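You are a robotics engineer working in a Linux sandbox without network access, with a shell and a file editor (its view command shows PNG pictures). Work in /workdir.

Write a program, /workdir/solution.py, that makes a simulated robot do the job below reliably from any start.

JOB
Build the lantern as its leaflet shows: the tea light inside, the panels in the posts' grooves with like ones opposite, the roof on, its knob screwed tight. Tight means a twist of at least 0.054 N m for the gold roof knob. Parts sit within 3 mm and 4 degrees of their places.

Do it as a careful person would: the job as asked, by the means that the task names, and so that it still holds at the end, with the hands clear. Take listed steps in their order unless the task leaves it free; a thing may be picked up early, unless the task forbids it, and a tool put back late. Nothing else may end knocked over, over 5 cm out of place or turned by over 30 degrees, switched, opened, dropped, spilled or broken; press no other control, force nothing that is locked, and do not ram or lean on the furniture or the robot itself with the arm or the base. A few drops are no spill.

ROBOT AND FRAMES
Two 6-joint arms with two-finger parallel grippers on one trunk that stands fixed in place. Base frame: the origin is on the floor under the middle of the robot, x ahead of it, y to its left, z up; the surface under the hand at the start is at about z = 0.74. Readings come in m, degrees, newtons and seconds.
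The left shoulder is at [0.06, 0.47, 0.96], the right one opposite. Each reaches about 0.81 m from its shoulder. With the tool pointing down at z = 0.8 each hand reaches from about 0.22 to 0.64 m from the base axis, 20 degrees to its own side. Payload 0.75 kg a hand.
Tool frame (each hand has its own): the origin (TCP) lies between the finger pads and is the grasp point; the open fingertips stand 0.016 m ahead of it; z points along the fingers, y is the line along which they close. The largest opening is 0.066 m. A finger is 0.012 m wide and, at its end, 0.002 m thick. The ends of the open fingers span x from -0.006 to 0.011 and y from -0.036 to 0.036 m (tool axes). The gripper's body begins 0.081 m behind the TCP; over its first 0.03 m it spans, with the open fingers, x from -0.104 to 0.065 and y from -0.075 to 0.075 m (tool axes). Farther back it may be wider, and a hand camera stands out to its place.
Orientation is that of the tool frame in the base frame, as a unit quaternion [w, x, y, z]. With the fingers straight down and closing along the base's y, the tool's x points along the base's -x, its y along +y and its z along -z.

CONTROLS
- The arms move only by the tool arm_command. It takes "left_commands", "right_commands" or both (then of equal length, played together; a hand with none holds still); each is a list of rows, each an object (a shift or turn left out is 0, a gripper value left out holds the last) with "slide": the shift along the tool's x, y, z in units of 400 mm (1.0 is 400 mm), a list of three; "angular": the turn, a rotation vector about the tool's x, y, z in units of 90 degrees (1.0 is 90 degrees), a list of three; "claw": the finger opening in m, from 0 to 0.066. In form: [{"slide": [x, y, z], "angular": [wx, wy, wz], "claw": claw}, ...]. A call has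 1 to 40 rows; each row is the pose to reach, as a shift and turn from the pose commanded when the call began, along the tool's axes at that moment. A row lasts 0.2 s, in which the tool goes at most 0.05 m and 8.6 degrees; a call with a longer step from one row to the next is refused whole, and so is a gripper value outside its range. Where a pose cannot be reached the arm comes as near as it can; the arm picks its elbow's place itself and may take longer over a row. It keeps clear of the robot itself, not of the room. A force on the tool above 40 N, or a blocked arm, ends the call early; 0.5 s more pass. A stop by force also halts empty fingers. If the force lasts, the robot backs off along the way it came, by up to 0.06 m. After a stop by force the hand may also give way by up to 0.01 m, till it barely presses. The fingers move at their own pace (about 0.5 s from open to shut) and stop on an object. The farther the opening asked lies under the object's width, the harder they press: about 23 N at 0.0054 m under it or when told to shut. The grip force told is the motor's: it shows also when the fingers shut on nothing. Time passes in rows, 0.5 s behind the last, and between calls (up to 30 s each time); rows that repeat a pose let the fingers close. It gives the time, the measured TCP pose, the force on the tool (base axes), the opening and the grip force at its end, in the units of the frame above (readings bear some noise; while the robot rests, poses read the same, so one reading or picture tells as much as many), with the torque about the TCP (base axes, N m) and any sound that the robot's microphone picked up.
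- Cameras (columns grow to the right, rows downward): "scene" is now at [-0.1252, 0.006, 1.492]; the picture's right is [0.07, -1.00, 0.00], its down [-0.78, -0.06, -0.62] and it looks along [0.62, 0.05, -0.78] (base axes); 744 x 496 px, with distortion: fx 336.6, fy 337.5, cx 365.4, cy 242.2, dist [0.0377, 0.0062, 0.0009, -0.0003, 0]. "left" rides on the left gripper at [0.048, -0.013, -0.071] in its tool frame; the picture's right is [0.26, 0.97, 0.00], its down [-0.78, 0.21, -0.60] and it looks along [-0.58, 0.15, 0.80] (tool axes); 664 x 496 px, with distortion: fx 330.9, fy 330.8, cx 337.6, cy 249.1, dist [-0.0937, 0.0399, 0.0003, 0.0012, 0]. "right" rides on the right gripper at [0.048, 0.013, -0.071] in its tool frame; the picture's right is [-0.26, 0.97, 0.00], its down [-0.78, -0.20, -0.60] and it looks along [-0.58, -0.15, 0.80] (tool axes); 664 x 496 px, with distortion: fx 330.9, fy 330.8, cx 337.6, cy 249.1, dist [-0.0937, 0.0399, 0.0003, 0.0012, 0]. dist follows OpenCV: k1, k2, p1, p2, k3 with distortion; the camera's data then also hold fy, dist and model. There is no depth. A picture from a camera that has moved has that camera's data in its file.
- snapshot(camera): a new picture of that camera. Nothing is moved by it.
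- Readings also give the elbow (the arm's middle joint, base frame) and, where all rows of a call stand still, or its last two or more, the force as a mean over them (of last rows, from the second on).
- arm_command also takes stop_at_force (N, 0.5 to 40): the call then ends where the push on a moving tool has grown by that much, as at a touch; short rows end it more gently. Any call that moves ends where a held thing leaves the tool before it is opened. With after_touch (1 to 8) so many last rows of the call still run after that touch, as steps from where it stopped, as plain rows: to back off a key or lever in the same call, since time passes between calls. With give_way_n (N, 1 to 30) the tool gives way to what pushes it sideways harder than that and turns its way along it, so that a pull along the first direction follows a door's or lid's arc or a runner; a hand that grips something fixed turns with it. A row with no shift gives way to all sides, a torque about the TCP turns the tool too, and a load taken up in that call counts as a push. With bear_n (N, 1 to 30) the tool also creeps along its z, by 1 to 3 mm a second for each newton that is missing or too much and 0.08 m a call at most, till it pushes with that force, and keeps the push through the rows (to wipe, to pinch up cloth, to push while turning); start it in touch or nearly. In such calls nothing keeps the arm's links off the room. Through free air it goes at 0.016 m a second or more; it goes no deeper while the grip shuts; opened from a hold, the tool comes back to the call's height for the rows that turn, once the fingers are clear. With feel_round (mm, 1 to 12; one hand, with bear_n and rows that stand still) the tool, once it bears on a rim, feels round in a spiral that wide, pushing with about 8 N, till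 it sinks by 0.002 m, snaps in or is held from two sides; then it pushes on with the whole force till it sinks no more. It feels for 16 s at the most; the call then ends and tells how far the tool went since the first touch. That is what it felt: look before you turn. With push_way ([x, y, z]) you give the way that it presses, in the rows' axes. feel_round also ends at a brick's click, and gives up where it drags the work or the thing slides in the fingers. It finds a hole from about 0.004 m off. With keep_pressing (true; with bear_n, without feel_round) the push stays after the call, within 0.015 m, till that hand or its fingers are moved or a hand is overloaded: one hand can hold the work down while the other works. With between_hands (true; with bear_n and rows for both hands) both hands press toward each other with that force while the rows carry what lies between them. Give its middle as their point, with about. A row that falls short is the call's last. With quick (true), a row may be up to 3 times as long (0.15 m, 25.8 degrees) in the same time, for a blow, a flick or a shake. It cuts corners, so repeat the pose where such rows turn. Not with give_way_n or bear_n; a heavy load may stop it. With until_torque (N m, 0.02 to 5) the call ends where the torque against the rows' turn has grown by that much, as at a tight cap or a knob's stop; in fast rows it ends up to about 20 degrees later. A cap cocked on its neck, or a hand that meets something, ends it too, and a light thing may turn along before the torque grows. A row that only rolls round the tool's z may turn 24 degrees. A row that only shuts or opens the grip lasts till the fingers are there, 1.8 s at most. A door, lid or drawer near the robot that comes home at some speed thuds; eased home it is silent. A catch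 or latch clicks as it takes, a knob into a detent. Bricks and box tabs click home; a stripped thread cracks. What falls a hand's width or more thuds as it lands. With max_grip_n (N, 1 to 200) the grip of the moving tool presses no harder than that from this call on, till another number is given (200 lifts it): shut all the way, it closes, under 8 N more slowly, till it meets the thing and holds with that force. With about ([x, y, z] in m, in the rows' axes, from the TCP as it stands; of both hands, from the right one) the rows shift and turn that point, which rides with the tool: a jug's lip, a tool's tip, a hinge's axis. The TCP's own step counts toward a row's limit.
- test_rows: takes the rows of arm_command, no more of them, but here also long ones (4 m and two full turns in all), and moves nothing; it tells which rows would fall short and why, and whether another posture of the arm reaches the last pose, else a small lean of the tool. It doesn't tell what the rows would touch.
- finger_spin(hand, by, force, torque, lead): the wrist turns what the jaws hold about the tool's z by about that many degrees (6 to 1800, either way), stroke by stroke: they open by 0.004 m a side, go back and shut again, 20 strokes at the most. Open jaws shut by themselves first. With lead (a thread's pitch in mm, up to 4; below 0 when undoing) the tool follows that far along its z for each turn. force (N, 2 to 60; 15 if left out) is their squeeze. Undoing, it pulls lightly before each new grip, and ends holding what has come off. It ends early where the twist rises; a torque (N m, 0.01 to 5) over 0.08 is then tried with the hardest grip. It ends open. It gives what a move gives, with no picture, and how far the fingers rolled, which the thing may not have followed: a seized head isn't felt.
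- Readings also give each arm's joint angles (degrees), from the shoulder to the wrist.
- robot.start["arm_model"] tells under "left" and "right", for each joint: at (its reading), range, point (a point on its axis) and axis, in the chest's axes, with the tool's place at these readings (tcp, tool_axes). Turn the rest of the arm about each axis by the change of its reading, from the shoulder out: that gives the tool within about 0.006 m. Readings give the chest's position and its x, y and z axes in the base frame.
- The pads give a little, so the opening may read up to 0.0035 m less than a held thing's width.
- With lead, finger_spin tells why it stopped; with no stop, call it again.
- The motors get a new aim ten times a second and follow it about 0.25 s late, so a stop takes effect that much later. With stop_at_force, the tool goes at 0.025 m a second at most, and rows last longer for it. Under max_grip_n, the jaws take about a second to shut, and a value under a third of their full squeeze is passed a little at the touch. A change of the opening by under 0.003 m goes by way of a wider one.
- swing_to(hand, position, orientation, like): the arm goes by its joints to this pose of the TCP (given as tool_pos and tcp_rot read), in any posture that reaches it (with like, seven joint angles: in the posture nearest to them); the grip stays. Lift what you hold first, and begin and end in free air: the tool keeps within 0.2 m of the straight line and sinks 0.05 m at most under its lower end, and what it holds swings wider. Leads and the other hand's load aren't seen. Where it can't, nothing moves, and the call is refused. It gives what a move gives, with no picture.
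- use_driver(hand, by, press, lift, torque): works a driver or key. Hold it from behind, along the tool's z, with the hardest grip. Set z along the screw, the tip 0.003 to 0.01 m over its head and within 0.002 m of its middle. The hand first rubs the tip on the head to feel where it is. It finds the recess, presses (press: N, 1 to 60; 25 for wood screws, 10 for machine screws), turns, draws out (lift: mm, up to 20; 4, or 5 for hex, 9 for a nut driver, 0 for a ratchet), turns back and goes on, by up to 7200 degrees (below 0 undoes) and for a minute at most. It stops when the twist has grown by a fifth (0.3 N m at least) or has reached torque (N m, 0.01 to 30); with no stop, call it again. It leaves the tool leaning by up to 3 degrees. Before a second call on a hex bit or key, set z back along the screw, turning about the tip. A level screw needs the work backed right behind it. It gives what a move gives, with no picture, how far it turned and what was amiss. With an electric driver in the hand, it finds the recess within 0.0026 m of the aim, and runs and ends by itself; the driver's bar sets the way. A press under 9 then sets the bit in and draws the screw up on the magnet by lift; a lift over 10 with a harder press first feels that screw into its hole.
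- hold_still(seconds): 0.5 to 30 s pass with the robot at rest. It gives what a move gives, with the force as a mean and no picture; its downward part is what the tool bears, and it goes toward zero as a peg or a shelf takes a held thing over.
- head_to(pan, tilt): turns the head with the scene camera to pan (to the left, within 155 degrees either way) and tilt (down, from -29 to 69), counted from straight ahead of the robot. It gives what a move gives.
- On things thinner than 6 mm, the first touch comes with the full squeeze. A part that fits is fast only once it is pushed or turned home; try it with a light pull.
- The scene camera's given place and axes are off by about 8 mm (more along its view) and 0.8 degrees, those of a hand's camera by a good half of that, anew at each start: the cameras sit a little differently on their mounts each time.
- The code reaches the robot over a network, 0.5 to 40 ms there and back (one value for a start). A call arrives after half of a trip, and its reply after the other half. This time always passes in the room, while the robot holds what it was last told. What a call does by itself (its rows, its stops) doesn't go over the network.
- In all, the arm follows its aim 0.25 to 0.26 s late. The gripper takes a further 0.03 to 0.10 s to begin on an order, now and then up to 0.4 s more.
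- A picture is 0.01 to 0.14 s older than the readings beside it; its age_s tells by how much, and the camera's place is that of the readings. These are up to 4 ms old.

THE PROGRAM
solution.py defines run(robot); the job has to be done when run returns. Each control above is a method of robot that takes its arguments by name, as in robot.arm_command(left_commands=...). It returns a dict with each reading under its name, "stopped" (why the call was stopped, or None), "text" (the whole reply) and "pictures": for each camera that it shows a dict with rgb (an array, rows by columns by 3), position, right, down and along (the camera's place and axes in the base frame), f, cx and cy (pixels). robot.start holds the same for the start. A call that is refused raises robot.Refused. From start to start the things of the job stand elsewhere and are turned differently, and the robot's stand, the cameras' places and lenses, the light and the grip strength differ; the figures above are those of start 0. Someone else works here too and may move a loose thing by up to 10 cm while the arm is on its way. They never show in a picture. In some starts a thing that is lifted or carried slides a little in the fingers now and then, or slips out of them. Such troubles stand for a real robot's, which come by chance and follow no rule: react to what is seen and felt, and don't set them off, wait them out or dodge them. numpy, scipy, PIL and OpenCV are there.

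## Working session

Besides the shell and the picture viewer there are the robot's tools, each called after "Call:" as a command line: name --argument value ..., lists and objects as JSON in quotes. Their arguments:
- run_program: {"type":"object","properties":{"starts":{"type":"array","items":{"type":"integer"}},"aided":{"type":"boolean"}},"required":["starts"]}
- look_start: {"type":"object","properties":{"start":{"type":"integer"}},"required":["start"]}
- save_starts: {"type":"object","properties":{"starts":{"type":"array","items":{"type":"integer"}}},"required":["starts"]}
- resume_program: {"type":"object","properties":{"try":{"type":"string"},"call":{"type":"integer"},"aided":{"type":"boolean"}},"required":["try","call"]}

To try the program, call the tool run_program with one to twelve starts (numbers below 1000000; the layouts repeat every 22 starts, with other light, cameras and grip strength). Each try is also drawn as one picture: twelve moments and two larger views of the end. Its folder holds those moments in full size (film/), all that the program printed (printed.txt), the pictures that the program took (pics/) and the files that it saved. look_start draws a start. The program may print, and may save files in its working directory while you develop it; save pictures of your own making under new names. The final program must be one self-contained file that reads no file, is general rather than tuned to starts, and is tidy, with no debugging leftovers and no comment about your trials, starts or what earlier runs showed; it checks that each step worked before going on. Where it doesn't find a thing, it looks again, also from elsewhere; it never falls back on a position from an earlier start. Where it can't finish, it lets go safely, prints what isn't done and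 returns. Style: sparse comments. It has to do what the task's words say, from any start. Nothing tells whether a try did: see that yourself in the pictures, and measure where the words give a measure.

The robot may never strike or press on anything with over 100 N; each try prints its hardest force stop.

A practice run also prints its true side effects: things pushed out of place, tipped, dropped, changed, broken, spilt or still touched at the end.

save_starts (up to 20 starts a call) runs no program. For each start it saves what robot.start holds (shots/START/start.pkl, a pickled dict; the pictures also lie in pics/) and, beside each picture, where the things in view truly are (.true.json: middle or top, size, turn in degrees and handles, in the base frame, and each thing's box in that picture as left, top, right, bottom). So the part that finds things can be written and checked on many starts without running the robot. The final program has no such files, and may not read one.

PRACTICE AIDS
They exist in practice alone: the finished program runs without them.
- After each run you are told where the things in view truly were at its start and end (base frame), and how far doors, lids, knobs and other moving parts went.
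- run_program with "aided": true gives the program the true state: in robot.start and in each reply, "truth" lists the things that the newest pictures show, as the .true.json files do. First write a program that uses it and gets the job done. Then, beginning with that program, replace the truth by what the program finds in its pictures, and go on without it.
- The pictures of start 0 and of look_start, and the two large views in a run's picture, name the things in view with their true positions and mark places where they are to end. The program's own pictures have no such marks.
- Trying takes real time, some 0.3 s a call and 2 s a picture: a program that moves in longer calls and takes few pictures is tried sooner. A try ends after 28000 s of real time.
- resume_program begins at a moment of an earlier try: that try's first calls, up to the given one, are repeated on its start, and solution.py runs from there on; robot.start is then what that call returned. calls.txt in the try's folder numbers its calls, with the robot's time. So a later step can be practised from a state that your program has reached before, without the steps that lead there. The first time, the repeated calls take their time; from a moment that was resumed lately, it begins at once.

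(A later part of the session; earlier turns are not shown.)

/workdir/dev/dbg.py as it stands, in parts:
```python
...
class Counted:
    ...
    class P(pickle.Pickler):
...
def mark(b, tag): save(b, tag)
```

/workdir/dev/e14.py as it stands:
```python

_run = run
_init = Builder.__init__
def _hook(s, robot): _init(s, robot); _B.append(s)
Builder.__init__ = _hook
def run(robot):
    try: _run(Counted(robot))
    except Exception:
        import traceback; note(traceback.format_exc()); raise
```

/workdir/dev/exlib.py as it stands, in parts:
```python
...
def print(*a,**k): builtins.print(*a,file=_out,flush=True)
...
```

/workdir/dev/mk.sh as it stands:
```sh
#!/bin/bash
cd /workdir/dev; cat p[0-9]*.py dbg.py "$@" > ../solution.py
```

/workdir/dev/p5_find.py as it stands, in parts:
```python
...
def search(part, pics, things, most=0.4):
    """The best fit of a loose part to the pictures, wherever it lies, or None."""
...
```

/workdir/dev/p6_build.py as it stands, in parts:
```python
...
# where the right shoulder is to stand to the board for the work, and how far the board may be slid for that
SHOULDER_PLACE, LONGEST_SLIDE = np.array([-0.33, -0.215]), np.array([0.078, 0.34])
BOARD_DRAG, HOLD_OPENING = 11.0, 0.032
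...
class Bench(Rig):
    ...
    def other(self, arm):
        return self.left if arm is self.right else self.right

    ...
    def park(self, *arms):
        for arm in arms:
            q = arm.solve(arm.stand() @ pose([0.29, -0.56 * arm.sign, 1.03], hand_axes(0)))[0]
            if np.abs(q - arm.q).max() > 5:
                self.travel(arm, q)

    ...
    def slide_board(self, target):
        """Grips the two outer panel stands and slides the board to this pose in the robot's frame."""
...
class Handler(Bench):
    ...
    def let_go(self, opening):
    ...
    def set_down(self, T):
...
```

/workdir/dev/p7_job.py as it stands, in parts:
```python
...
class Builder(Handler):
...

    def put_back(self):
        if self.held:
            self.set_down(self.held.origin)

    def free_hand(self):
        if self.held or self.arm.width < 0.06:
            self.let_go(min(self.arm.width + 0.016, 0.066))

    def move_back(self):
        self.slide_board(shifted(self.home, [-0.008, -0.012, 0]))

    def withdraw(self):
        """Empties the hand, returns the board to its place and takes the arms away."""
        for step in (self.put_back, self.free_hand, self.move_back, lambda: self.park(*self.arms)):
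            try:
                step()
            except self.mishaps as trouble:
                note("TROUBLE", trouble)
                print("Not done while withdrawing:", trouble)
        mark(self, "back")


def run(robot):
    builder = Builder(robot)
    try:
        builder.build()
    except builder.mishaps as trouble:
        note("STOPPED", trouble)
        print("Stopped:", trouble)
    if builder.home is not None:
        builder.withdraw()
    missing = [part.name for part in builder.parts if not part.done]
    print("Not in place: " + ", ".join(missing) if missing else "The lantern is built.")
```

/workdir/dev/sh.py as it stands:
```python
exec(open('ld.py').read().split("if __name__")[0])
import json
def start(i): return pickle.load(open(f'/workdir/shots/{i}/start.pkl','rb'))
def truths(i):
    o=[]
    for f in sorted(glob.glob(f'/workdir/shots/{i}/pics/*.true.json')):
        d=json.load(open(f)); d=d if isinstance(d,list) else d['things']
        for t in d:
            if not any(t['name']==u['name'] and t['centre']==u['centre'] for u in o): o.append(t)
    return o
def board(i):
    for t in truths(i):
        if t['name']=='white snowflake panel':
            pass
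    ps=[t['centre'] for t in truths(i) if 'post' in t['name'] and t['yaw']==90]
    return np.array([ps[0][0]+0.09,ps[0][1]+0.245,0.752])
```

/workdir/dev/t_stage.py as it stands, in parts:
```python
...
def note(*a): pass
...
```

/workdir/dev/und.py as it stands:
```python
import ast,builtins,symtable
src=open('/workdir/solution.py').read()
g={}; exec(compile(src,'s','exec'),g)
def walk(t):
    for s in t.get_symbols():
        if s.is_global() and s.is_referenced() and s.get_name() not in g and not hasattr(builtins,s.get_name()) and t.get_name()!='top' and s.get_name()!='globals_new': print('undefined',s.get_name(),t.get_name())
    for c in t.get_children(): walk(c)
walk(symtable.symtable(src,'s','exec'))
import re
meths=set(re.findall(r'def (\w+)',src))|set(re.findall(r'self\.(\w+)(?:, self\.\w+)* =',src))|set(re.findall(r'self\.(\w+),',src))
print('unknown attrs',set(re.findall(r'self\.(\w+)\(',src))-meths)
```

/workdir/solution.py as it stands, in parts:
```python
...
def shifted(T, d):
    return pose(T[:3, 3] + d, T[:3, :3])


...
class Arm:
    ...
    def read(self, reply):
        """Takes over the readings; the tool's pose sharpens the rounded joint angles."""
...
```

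View /tmp/m.png

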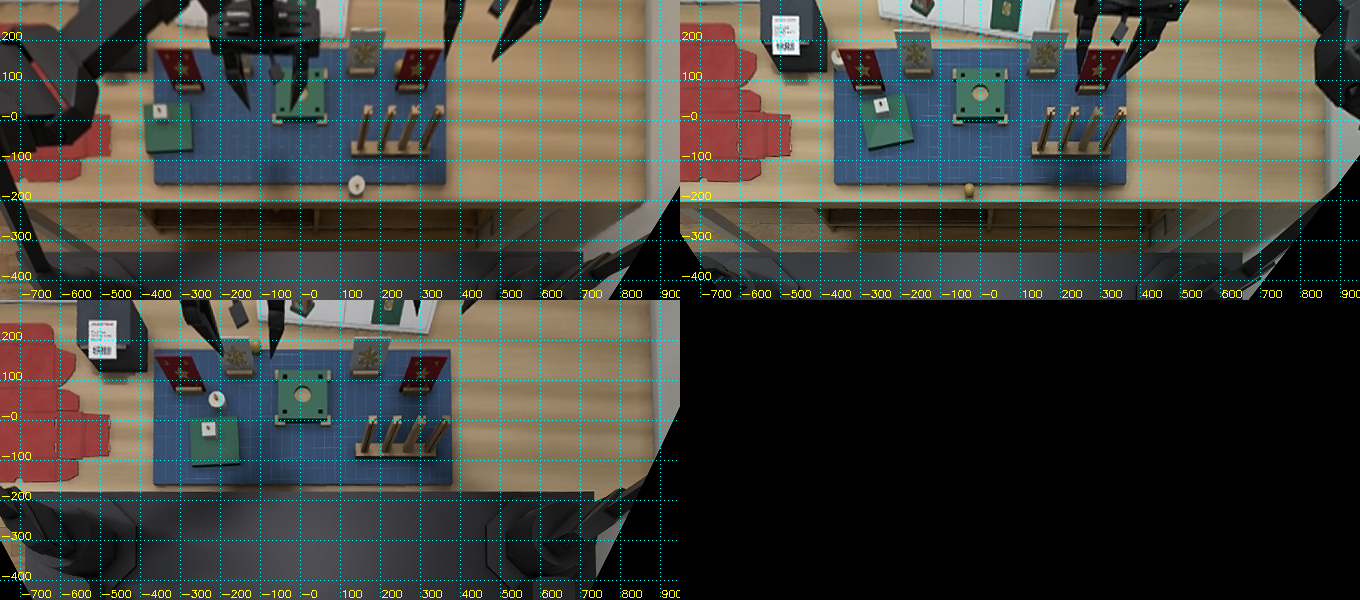

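```bash
cd /workdir/dev; sed -i 's/np.array(\[0.078, 0.34\])/np.array([0.125, 0.34])/' p6_build.py; (python3 t_stage.py 0 1 2 3 4 5 6 7 8 9 10 > /tmp/s1.txt 2>&1 &  python3 t_stage.py 11 12 13 14 15 16 17 18 19 20 21 > /tmp/s2.txt 2>&1; wait); cat /tmp/s1.txt /tmp/s2.txt
```

```text
0 holds [1.8 0.7] tea light 1.9 panel 2.4 roof 1.9 knob 3.0 17s
1 STATION [  0. -69.] holds [1.8 0.6] knob [158. 110.   0. -53.   0.]->[-90.  60.] right 4.2; holds [0.6 0.6] tea light 2.1 panel 2.4 roof 1.9 knob 2.2 47s
2 tea light [157. 237.   0.  91.   0.]->[-90.   0.] left 4.9; holds [1.8 0.6] tea light 1.9 panel 2.4 roof 2.1 knob 2.2 15s
3 knob [164. -53.   0. -60.   0.]->[-70. 100.] right 6.7; holds [1.8 0.6] tea light 1.9 panel 2.4 roof 2.0 knob 2.1 14s
4 tea light [-171. -137.   -4.  124.   28.]->[-90.   0.] right 1.0; holds [1.9 0.8] tea light 2.0 panel 2.9 roof 2.4 knob 2.3 14s
5 holds [1.8 0.6] tea light 2.0 panel 2.4 roof 2.1 LAZY knob [  -9. -114.    0.  -36.    0.]->[-90.  60.] right 0.7; knob 2.2 18s
6 tea light [-172.  224.   -4.   52.   27.]->[-90.   0.] left 1.0; holds [1.8 0.7] tea light 1.9 panel 2.4 roof 2.0 knob 2.4 14s
7 holds [1.8 0.6] tea light 1.9 panel 2.4 roof 2.0 knob 2.6 15s
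8 tea light [-174. -102.   -4. -173.   26.]->[-90.   0.] right 1.0; holds [1.8 0.7] tea light 1.9 panel 2.4 roof 1.9 LAZY knob [  6. 117.   0. 137.   0.]->[-90.  60.] right 0.8; knob 2.2 15s
9 holds [1.8 0.6] tea light 1.9 panel 2.4 roof 1.9 knob 2.2 16s
10 knob [-186.   27.  -12. -175.    0.]->[-90.  60.] left 1.1; STATION [-125.    0.] holds [1.9 0.8] tea light [124. 339.   0. -52.   0.]->[-90. -20.] left 1.0; holds [0.7 0.6] tea light 2.0 panel 2.9 roof 2.1 knob 2.3 24s
11 holds [1.8 0.6] tea light 1.9 panel 2.4 roof 2.0 knob 2.2 15s
12 roof [-123.   15.    0.  141.    0.]->[-90. 180.] right 1.2; holds [1.9 0.7] tea light 1.9 panel 2.4 roof 1.9 LAZY knob [-153. -120.    0.  151.    0.]->[-90.  60.] right 0.8; knob 2.2 17s
13 holds [1.9 0.7] tea light 2.0 panel 2.4 roof 2.2 knob 2.3 17s
14 roof [ -26.  258.    0. -105.    0.]->[-90. 180.] left 0.7; knob [-162. -288.    0. -111.    0.]->[-90.  60.] right 1.2; holds [1.8 0.7] tea light 2.1 panel 2.4 roof 1.9 knob 2.2 12s
15 roof [-129.  330.   -1. -176.    7.]->[-90. 180.] left 0.7; tea light [ 118.  255.    0. -128.    0.]->[-90.   0.] left 1.2; holds [1.8 0.6] tea light 1.9 panel 2.4 roof 1.9 knob 2.2 15s
  no truth knob
16 holds [1.8 0.6] tea light 1.9 panel 2.4 roof 2.1 10s
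17 holds [1.8 1.4] tea light 1.9 panel 2.4 roof 2.0 knob 2.2 17s
18 roof [-135.  319.   -1.  -90.    6.]->[-110.  180.] left 0.7; holds [1.8 0.7] tea light 1.9 panel 2.4 roof 1.9 knob 2.3 12s
19 holds [1.8 0.6] tea light 1.9 panel 2.4 roof 1.9 LAZY knob [   7. -125.    0.   93.    0.]->[-90.  60.] right 0.7; knob 2.2 17s
20 holds [1.9 0.8] tea light 1.9 panel 2.4 roof 2.3 knob 2.2 15s
21 tea light [120. 329.   0. -64.   0.]->[-90.   0.] left 1.7; holds [2.6 1.1] tea light 1.9 panel 2.4 roof 2.2 knob 2.2 19s
```

```bash
cd /workdir/dev; cat > ev.py <<'E'
import sys,re,glob,numpy as np
np.set_printoptions(precision=1,suppress=True,linewidth=200)
for f in sorted(sum((glob.glob('/workdir/runs/%s*/out.txt'%a) for a in sys.argv[1:]),[])):
    part=None; ev=[]; probes=0; first=True
    for l in open(f):
        if l.startswith('plan'): part=l.split()[2]; P=np.array(l.split('[')[1].split(']')[0].split(),float); probes=0; first=True
        if l.startswith('  probe'): probes+=1
        m=re.match(r'close fit \[(.*?)\] (\S+)',l)
        if m:
            a=np.array(m[1].split(),float)
            if np.linalg.norm(a[:2]-P[:2])>5 or float(m[2])<0.45: ev.append('%s moved %s s%s'%(part,a[:2]-P[:2],m[2]))
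        m=re.match(r'held fit (\S+) \[(.*?)\] (\S+)',l)
        if m:
            a=np.array(m[2].split(),float)
            if (np.linalg.norm(a[3:])>(4.5 if first else 2.5) or float(m[3])<0.45) and not probes: ev.append('%s slid %s s%s'%(part,a,m[3]))
            first=False
        if l.startswith(('TROUBLE','STOPPED')) and (not ev or ev[-1]!=l.strip()): ev.append(l.strip())
    print(f.split('/')[-2],'; '.join(ev)[:420])
E
python3 ev.py 030 032 033
```

```text
030_start0 roof moved [5.3 3.3] s0.951; TROUBLE a move ended early: stopped in row 12 (right hand): the held thing left the tool; the commanded pose is now the measured one; TROUBLE the knob is nowhere to be seen; TROUBLE 0.0661 is not a number from 0 to 0.066
030_start10 TROUBLE no arm reaches the tea light
030_start14 tea moved [6.6 6.7] s0.934; TROUBLE the post does not go in; roof moved [4.7 2.5] s0.951; TROUBLE a move ended early: stopped in row 12 (right hand): the held thing left the tool; the commanded pose is now the measured one; TROUBLE the knob is nowhere to be seen
030_start19 
030_start2 
030_start4 panel slid [-0.   0.2  0.2 -6.5  0.7 15.5] s0.958; TROUBLE a move ended early: stopped in row 4 (right hand): the held thing left the tool; the commanded pose is now the measured one; TROUBLE the panel is nowhere to be seen
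032_start1 TROUBLE no arm reaches the knob; panel moved [ 1.3 -0.2] s0.385; TROUBLE the knob is out of reach
032_start15 post slid [ 0.4 -1.3 -0.4 -2.3 -0.8  0.6] s0.728
032_start16 tea moved [-0.7  8.1] s0.953; post slid [-0.1 -0.2 -0.6  0.6 -0.1  2.8] s0.781; roof moved [10.6  5. ] s0.959; TROUBLE the knob is out of reach
032_start18 tea moved [0.5 5.2] s0.977; TROUBLE the panel does not go in; TROUBLE a move ended early: out of reach; TROUBLE a pose is out of reach
032_start21 tea moved [-0.5  6. ] s0.972; post slid [ 0.2  0.2 -0.4  1.1 -0.4  2.9] s0.886; panel slid [-0.   0.4 -0.  -0.9  0.7  2.4] s0.975
032_start3 TROUBLE no arm reaches the knob; TROUBLE the knob is nowhere to be seen; TROUBLE no arm reaches the knob; tea moved [1.7 9. ] s0.941; post slid [-0.1 -2.6 -1.4 -4.2 -0.6  4. ] s0.789; post slid [ 0.2 -0.8 -0.7 -0.9 -0.7  3.1] s0.876; panel slid [ 0.2  2.   0.1  2.4 -0.3  3.3] s0.978; TROUBLE the knob is out of reach; TROUBLE no arm reaches the knob
032_start5 tea slid [ 0.   0.1 -0.3  0.8 -0.   4.2] s0.853; TROUBLE the knob is out of reach
032_start6 tea moved [0.6 5.8] s0.945; post moved [0.5 0.3] s0.428; post moved [-7.2 -0.2] s0.375; post slid [ 0.2  0.1 -0.2 -0.1 -0.4  0.2] s0.44; post slid [ 0.2 -0.  -0.1 -0.1 -0.3  0.2] s0.449; TROUBLE the panel does not go in; TROUBLE the panel is not seen in the fingers; TROUBLE a pose is out of reach
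033_start25 TROUBLE no arm reaches the knob; tea moved [0.8 7.4] s0.923; panel slid [-0.2  0.1 -0.1 -0.4  0.3  3.6] s0.925; TROUBLE the knob is out of reach; TROUBLE no arm reaches the knob; STOPPED no arm reaches the knob
033_start28 STOPPED the roof is nowhere to be seen
033_start29 roof moved [10.   2.2] s0.958
033_start30 roof moved [6.9 3.9] s0.967; TROUBLE the knob is out of reach
033_start31 post slid [ 0.9  0.1 -0.2  1.  -1.4  2.9] s0.871; panel slid [ 0.6  1.9  0.2  2.6 -0.7  1.4] s0.907; roof moved [9.8 6.3] s0.924
033_start33 panel slid [-0.3 -0.4 -0.1 -1.5  0.6  2.9] s0.967; TROUBLE the panel is not in its place
033_start34 TROUBLE a pose is out of reach; STOPPED the panel could not be placed
033_start35 post slid [ 1.4 -0.5 -0.6  0.2 -2.   1.7] s0.866; panel slid [0.2 3.9 0.  1.9 0.2 3.5] s0.949; roof slid [-0.6 -0.1 -0.5  2.1  0.3  4. ] s0.863; knob slid [ 2.  -0.3 -0.   3.9 -0.6  0.8] s0.788
033_start39 roof moved [8.  5.6] s0.93
033_start42 knob slid [ 0.5 -0.1 -0.1 -0.1 -0.1  3. ] s0.756
```

```bash
cd /workdir/dev; grep -n "TROUBLE a move ended" -B26 ../runs/030_start4/out.txt | grep -v "  pic\|look right" | cut -c1-170; grep -h "held fit" ../runs/03[23]_start*/out.txt | python3 -c "
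import sys,re,numpy as np
a=np.array([re.search(r'\[(.*?)\]',l)[1].split() for l in sys.stdin],float); n=np.linalg.norm(a[:,3:],axis=1); print(len(a),np.histogram(n,[0,.5,1,1.5,2,2.5,3,4,5,7,10,50])[0])"
```

```text
527-    TRUE panel(-1 -40 z117 y0 t0) 
528-held fit True [-0.03  0.23  0.24 -6.53  0.66 15.54] 0.958 100.043 1.876
529-refit [-0.13 -0.05  0.37 -0.06  0.26  0.  ] 0.908 31.669
530-refit [0. 0. 0. 0. 0. 0.] 0.0 0.0
531-  hover 1.0 [ 0.36 -0.62  1.26] [1. 1. 3.]
532-  hover 1 [0.95 1.44 0.8 ] [-6. -4. -2.]
533-  hover 1 [ 1.33 -0.29  0.48] [-7. -4. -2.]
534-  hover 1 [0.69 0.95 0.51] [-7. -4. -0.]
535-  hover 1 [0.51 0.25 0.5 ] [-7. -3. -1.]
538-    TRUE post(42 -42 z5 y-90 t0) panel(0 -42 z117 y0 t1) 
539-held fit False [ 0.2  -0.11 -0.02 -0.19 -0.27  0.49] 0.959 98.98 0.999
540-refit [-0.17 -0.04  0.38 -0.05  0.22  0.  ] 0.908 24.273
541-refit [0. 0. 0. 0. 0. 0.] 0.0 0.0
542-  probe [0.1  0.85 0.06 0.25 0.54 0.55] -0.7 [-8. -3. -2.]
545-    TRUE panel(1 -41 z111 y0 t1) 
546-held fit False [ 0.02  0.   -0.04 -0.04 -0.05  0.36] 0.958 95.982 0.998
547-refit [-0.19  0.15  0.4   0.04  0.24  0.  ] 0.909 24.895
548-refit [0. 0. 0. 0. 0. 0.] 0.0 0.0
549-slip 0.374 [0.   0.   0.06 0.23 0.04 0.  ]
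550-  carry 80.0 [ 0.11  0.17 -0.04 -0.12 -0.02  2.1 ] [5. 2. 2.] 1.2
551-  HEAR 520.1 stopped in row 4 (right hand): the held thing left the tool; the commanded pose is now the measured one ['stopped in row 4 (right hand): the held thing l
552:TROUBLE a move ended early: stopped in row 4 (right hand): the held thing left the tool; the commanded pose is now the measured one
811 [497 154  53  29  15  13  20  10   8   7   5]
```

```bash
cd /workdir/dev; python3 - <<'E'
s=open('p7_job.py').read()
a=s.index('    def put_back(self):')
s=s[:a]+'''    def put_back(self):
        if self.held:
            self.set_down(self.held.origin)

    def free_hand(self):
        self.let_go(self.arm.width + 0.016)

    def move_back(self):
        self.slide_board(shifted(self.home, [-0.008, -0.012, 0]))

    def rest(self):
        self.park(self.arm, self.other(self.arm))

    def attempt(self, step):
        """Runs a step and tells whether it went through."""
        try:
            step()
            return True
        except self.mishaps as trouble:
            note("STOPPED", step.__name__, trouble)
            print("Gave up:", trouble)
            return False


def run(robot):
    builder = Builder(robot)
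    if not builder.attempt(builder.build) and builder.way_in is not None:
        builder.attempt(builder.put_back)
        builder.attempt(builder.free_hand)
    undone = [part.name for part in builder.parts if not part.done]
    if builder.way_in is not None:
        undone += ["project board"] * (not builder.attempt(builder.move_back))
        builder.attempt(builder.rest)
    mark(builder, "back")
    print("Not in place: " + ", ".join(undone) if undone else "The lantern is built.")
'''
open('p7_job.py','w').write(s)
E
./mk.sh e14.py; python3 und.py
```

```text
unknown attrs set()
```

Call:
run_program --starts '[47,48,54,56,46,28]' --aided true

```text
start 47: the program ran to its end; ended at 810 s after 427 calls; force stops 0; side effects: none; picture: runs/037_start47/film.png
truly, at the start (base frame, m): battery tea light middle [0.31, 0.047, 0.771], turned -52.0 degrees; grooved corner post middle [0.36, -0.175, 0.809], turned 0.0 degrees; grooved corner post middle [0.36, -0.225, 0.809], turned 0.0 degrees; grooved corner post middle [0.36, -0.275, 0.809], turned 90.0 degrees; grooved corner post middle [0.36, -0.325, 0.809], turned -90.0 degrees; white snowflake panel middle [0.549, 0.12, 0.8], turned -90.0 degrees; red star panel middle [0.509, -0.3, 0.8], turned -90.0 degrees; white snowflake panel middle [0.549, -0.18, 0.8], turned -90.0 degrees; red star panel middle [0.509, 0.24, 0.8], turned -90.0 degrees; lantern roof middle [0.404, 0.248, 0.781], turned 79.0 degrees; gold roof knob middle [0.614, -0.083, 0.767], turned -60.0 degrees; blue project board middle [0.45, -0.03, 0.754], turned -90.0 degrees; lantern base middle [0.49, -0.03, 0.761], turned -90.0 degrees
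truly, at the end (base frame, m): grooved corner post middle [0.435, -0.01, 0.813], turned 90.0 degrees; grooved corner post middle [0.436, -0.094, 0.813], turned 180.0 degrees; grooved corner post middle [0.519, -0.009, 0.813], turned 0.0 degrees; white snowflake panel middle [0.436, -0.052, 0.818], turned -90.0 degrees; red star panel middle [0.478, -0.009, 0.818], turned -180.0 degrees; lantern roof middle [0.478, -0.051, 0.892], turned 1.0 degrees; gold roof knob middle [0.478, -0.051, 0.93], turned 50.0 degrees; red mailer right front ear middle [0.325, 0.545, 0.741], turned to -0.0 degrees (shut 90.0, open 0.0); red mailer front wall middle [0.324, 0.66, 0.741], turned to 0.0 degrees (shut 90.0, open 0.0); red mailer right outer wall middle [0.41, 0.537, 0.741], turned to -0.0 degrees (shut 90.0, open 0.0); red mailer right wall top middle [0.41, 0.504, 0.741], turned to 0.0 degrees (shut 90.0, open 0.0); red mailer right inner wall middle [0.41, 0.472, 0.741], turned to 0.0 degrees (shut 90.0, open 0.0); red mailer middle [0.41, 0.66, 0.741], turned -90.0 degrees; red mailer right back ear middle [0.495, 0.545, 0.741], turned to 0.0 degrees (shut 90.0, open 0.0); red mailer left front ear middle [0.325, 0.775, 0.741], turned to -0.0 degrees (shut 90.0, open 0.0); red mailer back wall middle [0.496, 0.66, 0.741], turned to -0.0 degrees (shut 90.0, open 0.0)
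truly, parts that move: red mailer right front ear turns from 90 (shut) to 0 (open) degrees: -0 at the start, -0 to -0 on the way, -0 at the end; red mailer front wall turns from 90 (shut) to 0 (open) degrees: 0 at the start, 0 to 0 on the way, 0 at the end; red mailer right outer wall turns from 90 (shut) to 0 (open) degrees: -0 at the start, -0 to -0 on the way, -0 at the end; red mailer right wall top turns from 90 (shut) to 0 (open) degrees: 0 at the start, 0 to 0 on the way, 0 at the end; red mailer right inner wall turns from 90 (shut) to 0 (open) degrees: 0 at the start, 0 to 0 on the way, 0 at the end; red mailer right back ear turns from 90 (shut) to 0 (open) degrees: 0 at the start, 0 to 0 on the way, 0 at the end; red mailer left front ear turns from 90 (shut) to 0 (open) degrees: -0 at the start, -0 to -0 on the way, -0 at the end; red mailer back wall turns from 90 (shut) to 0 (open) degrees: -0 at the start, -0 to -0 on the way, -0 at the end
The lantern is built.

start 48: the program ran to its end; ended at 866 s after 512 calls; force stops 4, the hardest at 40 N; side effects: none; picture: runs/037_start48/film.png
truly, at the start (base frame, m): battery tea light middle [0.37, -0.117, 0.765], turned 124.0 degrees; grooved corner post middle [0.46, -0.125, 0.809], turned 0.0 degrees; grooved corner post middle [0.46, -0.175, 0.809], turned 0.0 degrees; grooved corner post middle [0.46, -0.225, 0.809], turned 90.0 degrees; grooved corner post middle [0.46, -0.275, 0.809], turned -90.0 degrees; white snowflake panel middle [0.649, 0.17, 0.8], turned -90.0 degrees; red star panel middle [0.609, -0.25, 0.8], turned -90.0 degrees; white snowflake panel middle [0.649, -0.13, 0.8], turned -90.0 degrees; red star panel middle [0.609, 0.29, 0.8], turned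 -90.0 degrees; lantern roof middle [0.514, 0.341, 0.781], turned 93.0 degrees; gold roof knob middle [0.649, -0.22, 0.767], turned -120.0 degrees; blue project board middle [0.55, 0.02, 0.754], turned -90.0 degrees; lantern base middle [0.59, 0.02, 0.761], turned -90.0 degrees
truly, at the end (base frame, m): grooved corner post middle [0.457, -0.199, 0.812], turned 180.0 degrees; grooved corner post middle [0.457, -0.115, 0.812], turned 90.0 degrees; grooved corner post middle [0.541, -0.198, 0.813], turned -90.0 degrees; grooved corner post middle [0.541, -0.115, 0.813], turned 1.0 degrees; red star panel middle [0.499, -0.199, 0.817], turned 0.0 degrees; white snowflake panel middle [0.457, -0.157, 0.817], turned -90.0 degrees; red star panel middle [0.499, -0.115, 0.817], turned -180.0 degrees; lantern roof middle [0.498, -0.157, 0.892], turned 1.0 degrees; gold roof knob middle [0.498, -0.157, 0.929], turned -19.0 degrees; red mailer right front ear middle [0.425, 0.595, 0.741], turned to -0.0 degrees (shut 90.0, open 0.0); red mailer front wall middle [0.424, 0.71, 0.741], turned to 0.0 degrees (shut 90.0, open 0.0); red mailer right wall top middle [0.51, 0.554, 0.741], turned to 0.0 degrees (shut 90.0, open 0.0); red mailer right outer wall middle [0.51, 0.587, 0.741], turned to -0.0 degrees (shut 90.0, open 0.0); red mailer right inner wall middle [0.51, 0.522, 0.741], turned to 0.0 degrees (shut 90.0, open 0.0); red mailer middle [0.51, 0.71, 0.741], turned -90.0 degrees; red mailer left front ear middle [0.425, 0.825, 0.741], turned to -0.0 degrees (shut 90.0, open 0.0)
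truly, parts that move: red mailer right front ear turns from 90 (shut) to 0 (open) degrees: -0 at the start, -0 to -0 on the way, -0 at the end; red mailer front wall turns from 90 (shut) to 0 (open) degrees: 0 at the start, 0 to 0 on the way, 0 at the end; red mailer right wall top turns from 90 (shut) to 0 (open) degrees: 0 at the start, 0 to 0 on the way, 0 at the end; red mailer right outer wall turns from 90 (shut) to 0 (open) degrees: -0 at the start, -0 to -0 on the way, -0 at the end; red mailer right inner wall turns from 90 (shut) to 0 (open) degrees: 0 at the start, 0 to 0 on the way, 0 at the end; red mailer right back ear turns from 90 (shut) to 0 (open) degrees: 0 at the start, 0 to 0 on the way, 0 at the end; red mailer left front ear turns from 90 (shut) to 0 (open) degrees: -0 at the start, -0 to -0 on the way, -0 at the end
Sliding the board: a move ended early: stopped in row 7 (right hand): the force on the tool passed its limit at 40 N (the readings are from after the stop); the commanded pose is now the measured one
Sliding the board: a move ended early: stopped in row 7 (right hand): the force on the tool passed its limit at 40 N (the readings are from after the stop); the commanded pose is now the measured one
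Sliding the board: a move ended early: stopped in row 7 (right hand): the force on the tool passed its limit at 40 N (the readings are from after the stop); the commanded pose is now the measured one
Sliding the board: a move ended early: stopped in row 7 (right hand): the force on the tool passed its limit at 40 N (the readings are from after the stop); the commanded pose is now the measured one
Gave up: the board does not slide
Not in place: project board

start 54: the program ran to its end; ended at 1495 s after 801 calls; force stops 4, the hardest at 40 N; side effects: none; picture: runs/037_start54/film.png
truly, at the start (base frame, m): battery tea light middle [0.674, 0.309, 0.771], turned -52.0 degrees; grooved corner post middle [0.46, -0.175, 0.809], turned 0.0 degrees; grooved corner post middle [0.46, -0.225, 0.809], turned 0.0 degrees; grooved corner post middle [0.46, -0.275, 0.809], turned 90.0 degrees; grooved corner post middle [0.46, -0.325, 0.809], turned -90.0 degrees; white snowflake panel middle [0.649, 0.12, 0.8], turned -90.0 degrees; red star panel middle [0.609, -0.3, 0.8], turned -90.0 degrees; white snowflake panel middle [0.649, -0.18, 0.8], turned -90.0 degrees; red star panel middle [0.609, 0.24, 0.8], turned -90.0 degrees; lantern roof middle [0.529, 0.199, 0.781], turned -168.0 degrees; gold roof knob middle [0.364, -0.003, 0.755], turned -175.0 degrees; red mailer left front ear middle [0.425, 0.775, 0.741], turned to -0.0 degrees (shut 90.0, open 0.0); red mailer left outer wall middle [0.51, 0.783, 0.741], turned to -0.0 degrees (shut 90.0, open 0.0); red mailer front wall middle [0.424, 0.66, 0.741], turned to 0.0 degrees (shut 90.0, open 0.0); red mailer left wall top middle [0.51, 0.816, 0.741], turned to 0.0 degrees (shut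 90.0, open 0.0); red mailer left inner wall middle [0.51, 0.848, 0.741], turned to 0.0 degrees (shut 90.0, open 0.0)
truly, at the end (base frame, m): grooved corner post middle [0.455, -0.226, 0.82], turned 178.0 degrees; grooved corner post middle [0.458, -0.142, 0.82], turned 88.0 degrees; grooved corner post middle [0.541, -0.23, 0.814], turned -92.0 degrees; grooved corner post middle [0.543, -0.144, 0.814], turned -2.0 degrees; white snowflake panel middle [0.543, -0.188, 0.819], turned -92.0 degrees; red star panel middle [0.498, -0.228, 0.822], turned -2.0 degrees; white snowflake panel middle [0.457, -0.185, 0.825], turned -92.0 degrees; red star panel middle [0.501, -0.143, 0.822], turned 179.0 degrees; lantern roof middle [0.531, -0.164, 0.896], turned 178.0 degrees; gold roof knob middle [0.535, -0.163, 0.933], turned 164.0 degrees; red mailer right front ear middle [0.425, 0.545, 0.741], turned to -0.0 degrees (shut 90.0, open 0.0); red mailer front wall middle [0.424, 0.66, 0.741], turned to 0.0 degrees (shut 90.0, open 0.0); red mailer right outer wall middle [0.51, 0.537, 0.741], turned to -0.0 degrees (shut 90.0, open 0.0); red mailer right wall top middle [0.51, 0.504, 0.741], turned to 0.0 degrees (shut 90.0, open 0.0); red mailer right inner wall middle [0.51, 0.472, 0.741], turned to 0.0 degrees (shut 90.0, open 0.0); red mailer middle [0.51, 0.66, 0.741], turned -90.0 degrees
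truly, parts that move: red mailer left front ear turns from 90 (shut) to 0 (open) degrees: -0 at the start, -0 to -0 on the way, -0 at the end; red mailer left outer wall turns from 90 (shut) to 0 (open) degrees: -0 at the start, -0 to -0 on the way, -0 at the end; red mailer front wall turns from 90 (shut) to 0 (open) degrees: 0 at the start, 0 to 0 on the way, 0 at the end; red mailer left wall top turns from 90 (shut) to 0 (open) degrees: 0 at the start, 0 to 0 on the way, 0 at the end; red mailer left inner wall turns from 90 (shut) to 0 (open) degrees: 0 at the start, 0 to 0 on the way, 0 at the end; red mailer right front ear turns from 90 (shut) to 0 (open) degrees: -0 at the start, -0 to -0 on the way, -0 at the end; red mailer right outer wall turns from 90 (shut) to 0 (open) degrees: -0 at the start, -0 to -0 on the way, -0 at the end; red mailer right wall top turns from 90 (shut) to 0 (open) degrees: 0 at the start, 0 to 0 on the way, 0 at the end
Trying again: the knob does not come down tight
Trying again: the knob is nowhere to be seen
Trying again: the knob is nowhere to be seen
Trying again: the knob is nowhere to be seen
Trying again: the knob is nowhere to be seen
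Trying again: the knob is nowhere to be seen
Trying again: the knob is nowhere to be seen
Trying again: the knob is nowhere to be seen
Gave up: the knob could not be placed
Sliding the board: a move ended early: stopped in row 12 (right hand): the force on the tool passed its limit at 40 N (the readings are from after the stop); the commanded pose is now the measured one
Sliding the board: a move ended early: stopped in row 8 (right hand): the force on the tool passed its limit at 40 N (the readings are from after the stop); the commanded pose is now the measured one
Sliding the board: a move ended early: stopped in row 8 (right hand): the force on the tool passed its limit at 40 N (the readings are from after the stop); the commanded pose is now the measured one
Sliding the board: a move ended early: stopped in row 8 (right hand): the force on the tool passed its limit at 40 N (the readings are from after the stop); the commanded pose is now the measured one
Gave up: the board does not slide
Not in place: knob, project board

start 56: the program ran to its end; ended at 832 s after 473 calls; force stops 4, the hardest at 40 N; side effects: none; picture: runs/037_start56/film.png
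truly, at the start (base frame, m): battery tea light middle [0.537, -0.238, 0.771], turned -143.0 degrees; grooved corner post middle [0.41, -0.275, 0.809], turned 0.0 degrees; grooved corner post middle [0.41, -0.325, 0.809], turned 0.0 degrees; grooved corner post middle [0.41, -0.375, 0.809], turned 90.0 degrees; grooved corner post middle [0.41, -0.425, 0.809], turned -90.0 degrees; white snowflake panel middle [0.599, 0.02, 0.8], turned -90.0 degrees; red star panel middle [0.559, -0.4, 0.8], turned -90.0 degrees; white snowflake panel middle [0.599, -0.28, 0.8], turned -90.0 degrees; red star panel middle [0.559, 0.14, 0.8], turned -90.0 degrees; lantern roof middle [0.377, -0.115, 0.781], turned 141.0 degrees; gold roof knob middle [0.347, -0.25, 0.767], turned 151.0 degrees; blue project board middle [0.5, -0.13, 0.754], turned -90.0 degrees; lantern base middle [0.54, -0.13, 0.761], turned -90.0 degrees
truly, at the end (base frame, m): grooved corner post middle [0.407, -0.273, 0.812], turned 180.0 degrees; grooved corner post middle [0.407, -0.189, 0.812], turned 90.0 degrees; grooved corner post middle [0.491, -0.189, 0.813], turned 0.0 degrees; red star panel middle [0.448, -0.273, 0.817], turned 180.0 degrees; white snowflake panel middle [0.407, -0.231, 0.817], turned -90.0 degrees; red star panel middle [0.449, -0.189, 0.817], turned 180.0 degrees; lantern roof middle [0.448, -0.231, 0.892], turned 0.0 degrees; gold roof knob middle [0.447, -0.231, 0.929], turned 28.0 degrees; red mailer front wall middle [0.374, 0.56, 0.741], turned to 0.0 degrees (shut 90.0, open 0.0); red mailer left front ear middle [0.375, 0.675, 0.741], turned to -0.0 degrees (shut 90.0, open 0.0); red mailer right front ear middle [0.375, 0.445, 0.741], turned to -0.0 degrees (shut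 90.0, open 0.0); red mailer middle [0.46, 0.56, 0.741], turned -90.0 degrees; red mailer left outer wall middle [0.46, 0.683, 0.741], turned to -0.0 degrees (shut 90.0, open 0.0); red mailer right outer wall middle [0.46, 0.437, 0.741], turned to -0.0 degrees (shut 90.0, open 0.0); red mailer left wall top middle [0.46, 0.716, 0.741], turned to 0.0 degrees (shut 90.0, open 0.0); red mailer right wall top middle [0.46, 0.404, 0.741], turned to 0.0 degrees (shut 90.0, open 0.0)
truly, parts that move: red mailer front wall turns from 90 (shut) to 0 (open) degrees: 0 at the start, 0 to 0 on the way, 0 at the end; red mailer right front ear turns from 90 (shut) to 0 (open) degrees: -0 at the start, -0 to -0 on the way, -0 at the end; red mailer left front ear turns from 90 (shut) to 0 (open) degrees: -0 at the start, -0 to -0 on the way, -0 at the end; red mailer right outer wall turns from 90 (shut) to 0 (open) degrees: -0 at the start, -0 to -0 on the way, -0 at the end; red mailer right inner wall turns from 90 (shut) to 0 (open) degrees: 0 at the start, 0 to 0 on the way, 0 at the end; red mailer left outer wall turns from 90 (shut) to 0 (open) degrees: -0 at the start, -0 to -0 on the way, -0 at the end; red mailer right wall top turns from 90 (shut) to 0 (open) degrees: 0 at the start, 0 to 0 on the way, 0 at the end; red mailer right back ear turns from 90 (shut) to 0 (open) degrees: 0 at the start, 0 to 0 on the way, 0 at the end
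Sliding the board: a move ended early: stopped in row 4 (right hand): the force on the tool passed its limit at 40 N (the readings are from after the stop); the commanded pose is now the measured one
Sliding the board: a move ended early: stopped in row 8 (right hand): the force on the tool passed its limit at 40 N (the readings are from after the stop); the commanded pose is now the measured one
Sliding the board: a move ended early: stopped in row 7 (right hand): the force on the tool passed its limit at 40 N (the readings are from after the stop); the commanded pose is now the measured one
Sliding the board: a move ended early: stopped in row 7 (right hand): the force on the tool passed its limit at 40 N (the readings are from after the stop); the commanded pose is now the measured one
Gave up: the board does not slide
Not in place: project board

start 46: the program ran to its end; ended at 814 s after 429 calls; force stops 0; side effects: none; picture: runs/037_start46/film.png
truly, at the start (base frame, m): battery tea light middle [0.607, 0.207, 0.771], turned 91.0 degrees; grooved corner post middle [0.36, -0.175, 0.809], turned 0.0 degrees; grooved corner post middle [0.36, -0.225, 0.809], turned 0.0 degrees; grooved corner post middle [0.36, -0.275, 0.809], turned 90.0 degrees; grooved corner post middle [0.36, -0.325, 0.809], turned -90.0 degrees; white snowflake panel middle [0.549, 0.12, 0.8], turned -90.0 degrees; red star panel middle [0.509, -0.3, 0.8], turned -90.0 degrees; white snowflake panel middle [0.549, -0.18, 0.8], turned -90.0 degrees; red star panel middle [0.509, 0.24, 0.8], turned -90.0 degrees; lantern roof middle [0.378, 0.288, 0.781], turned -132.0 degrees; gold roof knob middle [0.372, 0.123, 0.767], turned -35.0 degrees; blue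 project board middle [0.45, -0.03, 0.754], turned -90.0 degrees; lantern base middle [0.49, -0.03, 0.761], turned -90.0 degrees
truly, at the end (base frame, m): grooved corner post middle [0.438, -0.091, 0.813], turned 180.0 degrees; grooved corner post middle [0.438, -0.007, 0.813], turned 90.0 degrees; grooved corner post middle [0.522, -0.007, 0.813], turned 0.0 degrees; white snowflake panel middle [0.438, -0.05, 0.818], turned -90.0 degrees; red star panel middle [0.481, -0.007, 0.818], turned -180.0 degrees; lantern roof middle [0.48, -0.049, 0.892], turned -180.0 degrees; gold roof knob middle [0.48, -0.049, 0.93], turned 69.0 degrees; red mailer right front ear middle [0.325, 0.545, 0.741], turned to -0.0 degrees (shut 90.0, open 0.0); red mailer front wall middle [0.324, 0.66, 0.741], turned to 0.0 degrees (shut 90.0, open 0.0); red mailer right outer wall middle [0.41, 0.537, 0.741], turned to -0.0 degrees (shut 90.0, open 0.0); red mailer right wall top middle [0.41, 0.504, 0.741], turned to 0.0 degrees (shut 90.0, open 0.0); red mailer right inner wall middle [0.41, 0.472, 0.741], turned to 0.0 degrees (shut 90.0, open 0.0); red mailer middle [0.41, 0.66, 0.741], turned -90.0 degrees; red mailer right back ear middle [0.495, 0.545, 0.741], turned to 0.0 degrees (shut 90.0, open 0.0); red mailer left front ear middle [0.325, 0.775, 0.741], turned to -0.0 degrees (shut 90.0, open 0.0); red mailer back wall middle [0.496, 0.66, 0.741], turned to -0.0 degrees (shut 90.0, open 0.0)
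truly, parts that move: red mailer right front ear turns from 90 (shut) to 0 (open) degrees: -0 at the start, -0 to -0 on the way, -0 at the end; red mailer front wall turns from 90 (shut) to 0 (open) degrees: 0 at the start, 0 to 0 on the way, 0 at the end; red mailer right outer wall turns from 90 (shut) to 0 (open) degrees: -0 at the start, -0 to -0 on the way, -0 at the end; red mailer right wall top turns from 90 (shut) to 0 (open) degrees: 0 at the start, 0 to 0 on the way, 0 at the end; red mailer right inner wall turns from 90 (shut) to 0 (open) degrees: 0 at the start, 0 to 0 on the way, 0 at the end; red mailer right back ear turns from 90 (shut) to 0 (open) degrees: 0 at the start, 0 to 0 on the way, 0 at the end; red mailer left front ear turns from 90 (shut) to 0 (open) degrees: -0 at the start, -0 to -0 on the way, -0 at the end; red mailer back wall turns from 90 (shut) to 0 (open) degrees: -0 at the start, -0 to -0 on the way, -0 at the end
The lantern is built.

start 28: the program ran to its end; ended at 885 s after 482 calls; force stops 4, the hardest at 40 N; side effects: none; picture: runs/037_start28/film.png
truly, at the start (base frame, m): battery tea light middle [0.319, 0.194, 0.765], turned 52.0 degrees; grooved corner post middle [0.41, -0.175, 0.809], turned 0.0 degrees; grooved corner post middle [0.41, -0.225, 0.809], turned 0.0 degrees; grooved corner post middle [0.41, -0.275, 0.809], turned 90.0 degrees; grooved corner post middle [0.41, -0.325, 0.809], turned -90.0 degrees; white snowflake panel middle [0.599, 0.12, 0.8], turned -90.0 degrees; red star panel middle [0.559, -0.3, 0.8], turned -90.0 degrees; white snowflake panel middle [0.599, -0.18, 0.8], turned -90.0 degrees; red star panel middle [0.559, 0.24, 0.8], turned -90.0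 degrees; lantern roof middle [0.465, 0.229, 0.781], turned 114.0 degrees; gold roof knob middle [0.369, 0.125, 0.767], turned -68.0 degrees; red mailer front wall middle [0.374, 0.66, 0.741], turned to 0.0 degrees (shut 90.0, open 0.0); red mailer left front ear middle [0.375, 0.775, 0.741], turned to -0.0 degrees (shut 90.0, open 0.0); red mailer middle [0.46, 0.66, 0.741], turned -90.0 degrees; red mailer left outer wall middle [0.46, 0.783, 0.741], turned to -0.0 degrees (shut 90.0, open 0.0); blue project board middle [0.5, -0.03, 0.754], turned -90.0 degrees
truly, at the end (base frame, m): grooved corner post middle [0.407, -0.228, 0.812], turned 180.0 degrees; grooved corner post middle [0.407, -0.144, 0.812], turned 89.0 degrees; grooved corner post middle [0.491, -0.229, 0.813], turned -91.0 degrees; grooved corner post middle [0.491, -0.145, 0.813], turned -1.0 degrees; red star panel middle [0.448, -0.229, 0.817], turned 179.0 degrees; white snowflake panel middle [0.407, -0.186, 0.817], turned -91.0 degrees; red star panel middle [0.449, -0.144, 0.817], turned 179.0 degrees; lantern roof middle [0.448, -0.186, 0.892], turned 89.0 degrees; gold roof knob middle [0.448, -0.186, 0.929], turned 50.0 degrees; red mailer right front ear middle [0.375, 0.545, 0.741], turned to -0.0 degrees (shut 90.0, open 0.0); red mailer front wall middle [0.374, 0.66, 0.741], turned to 0.0 degrees (shut 90.0, open 0.0); red mailer right outer wall middle [0.46, 0.537, 0.741], turned to -0.0 degrees (shut 90.0, open 0.0); red mailer right wall top middle [0.46, 0.504, 0.741], turned to 0.0 degrees (shut 90.0, open 0.0); red mailer middle [0.46, 0.66, 0.741], turned -90.0 degrees; red mailer right inner wall middle [0.46, 0.472, 0.741], turned to 0.0 degrees (shut 90.0, open 0.0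); red mailer left front ear middle [0.375, 0.775, 0.741], turned to -0.0 degrees (shut 90.0, open 0.0)
truly, parts that move: red mailer front wall turns from 90 (shut) to 0 (open) degrees: 0 at the start, 0 to 0 on the way, 0 at the end; red mailer left front ear turns from 90 (shut) to 0 (open) degrees: -0 at the start, -0 to -0 on the way, -0 at the end; red mailer left outer wall turns from 90 (shut) to 0 (open) degrees: -0 at the start, -0 to -0 on the way, -0 at the end; red mailer right front ear turns from 90 (shut) to 0 (open) degrees: -0 at the start, -0 to -0 on the way, -0 at the end; red mailer right outer wall turns from 90 (shut) to 0 (open) degrees: -0 at the start, -0 to -0 on the way, -0 at the end; red mailer right wall top turns from 90 (shut) to 0 (open) degrees: 0 at the start, 0 to 0 on the way, 0 at the end; red mailer right inner wall turns from 90 (shut) to 0 (open) degrees: 0 at the start, 0 to 0 on the way, 0 at the end; red mailer right back ear turns from 90 (shut) to 0 (open) degrees: 0 at the start, 0 to 0 on the way, 0 at the end
Sliding the board: a move ended early: stopped in row 9 (right hand): the force on the tool passed its limit at 40 N (the readings are from after the stop); the commanded pose is now the measured one
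Sliding the board: a move ended early: stopped in row 8 (right hand): the force on the tool passed its limit at 40 N (the readings are from after the stop); the commanded pose is now the measured one
Sliding the board: a move ended early: stopped in row 8 (right hand): the force on the tool passed its limit at 40 N (the readings are from after the stop); the commanded pose is now the measured one
Sliding the board: a move ended early: stopped in row 8 (right hand): the force on the tool passed its limit at 40 N (the readings are from after the stop); the commanded pose is now the measured one
Gave up: the board does not slide
Not in place: project board
```

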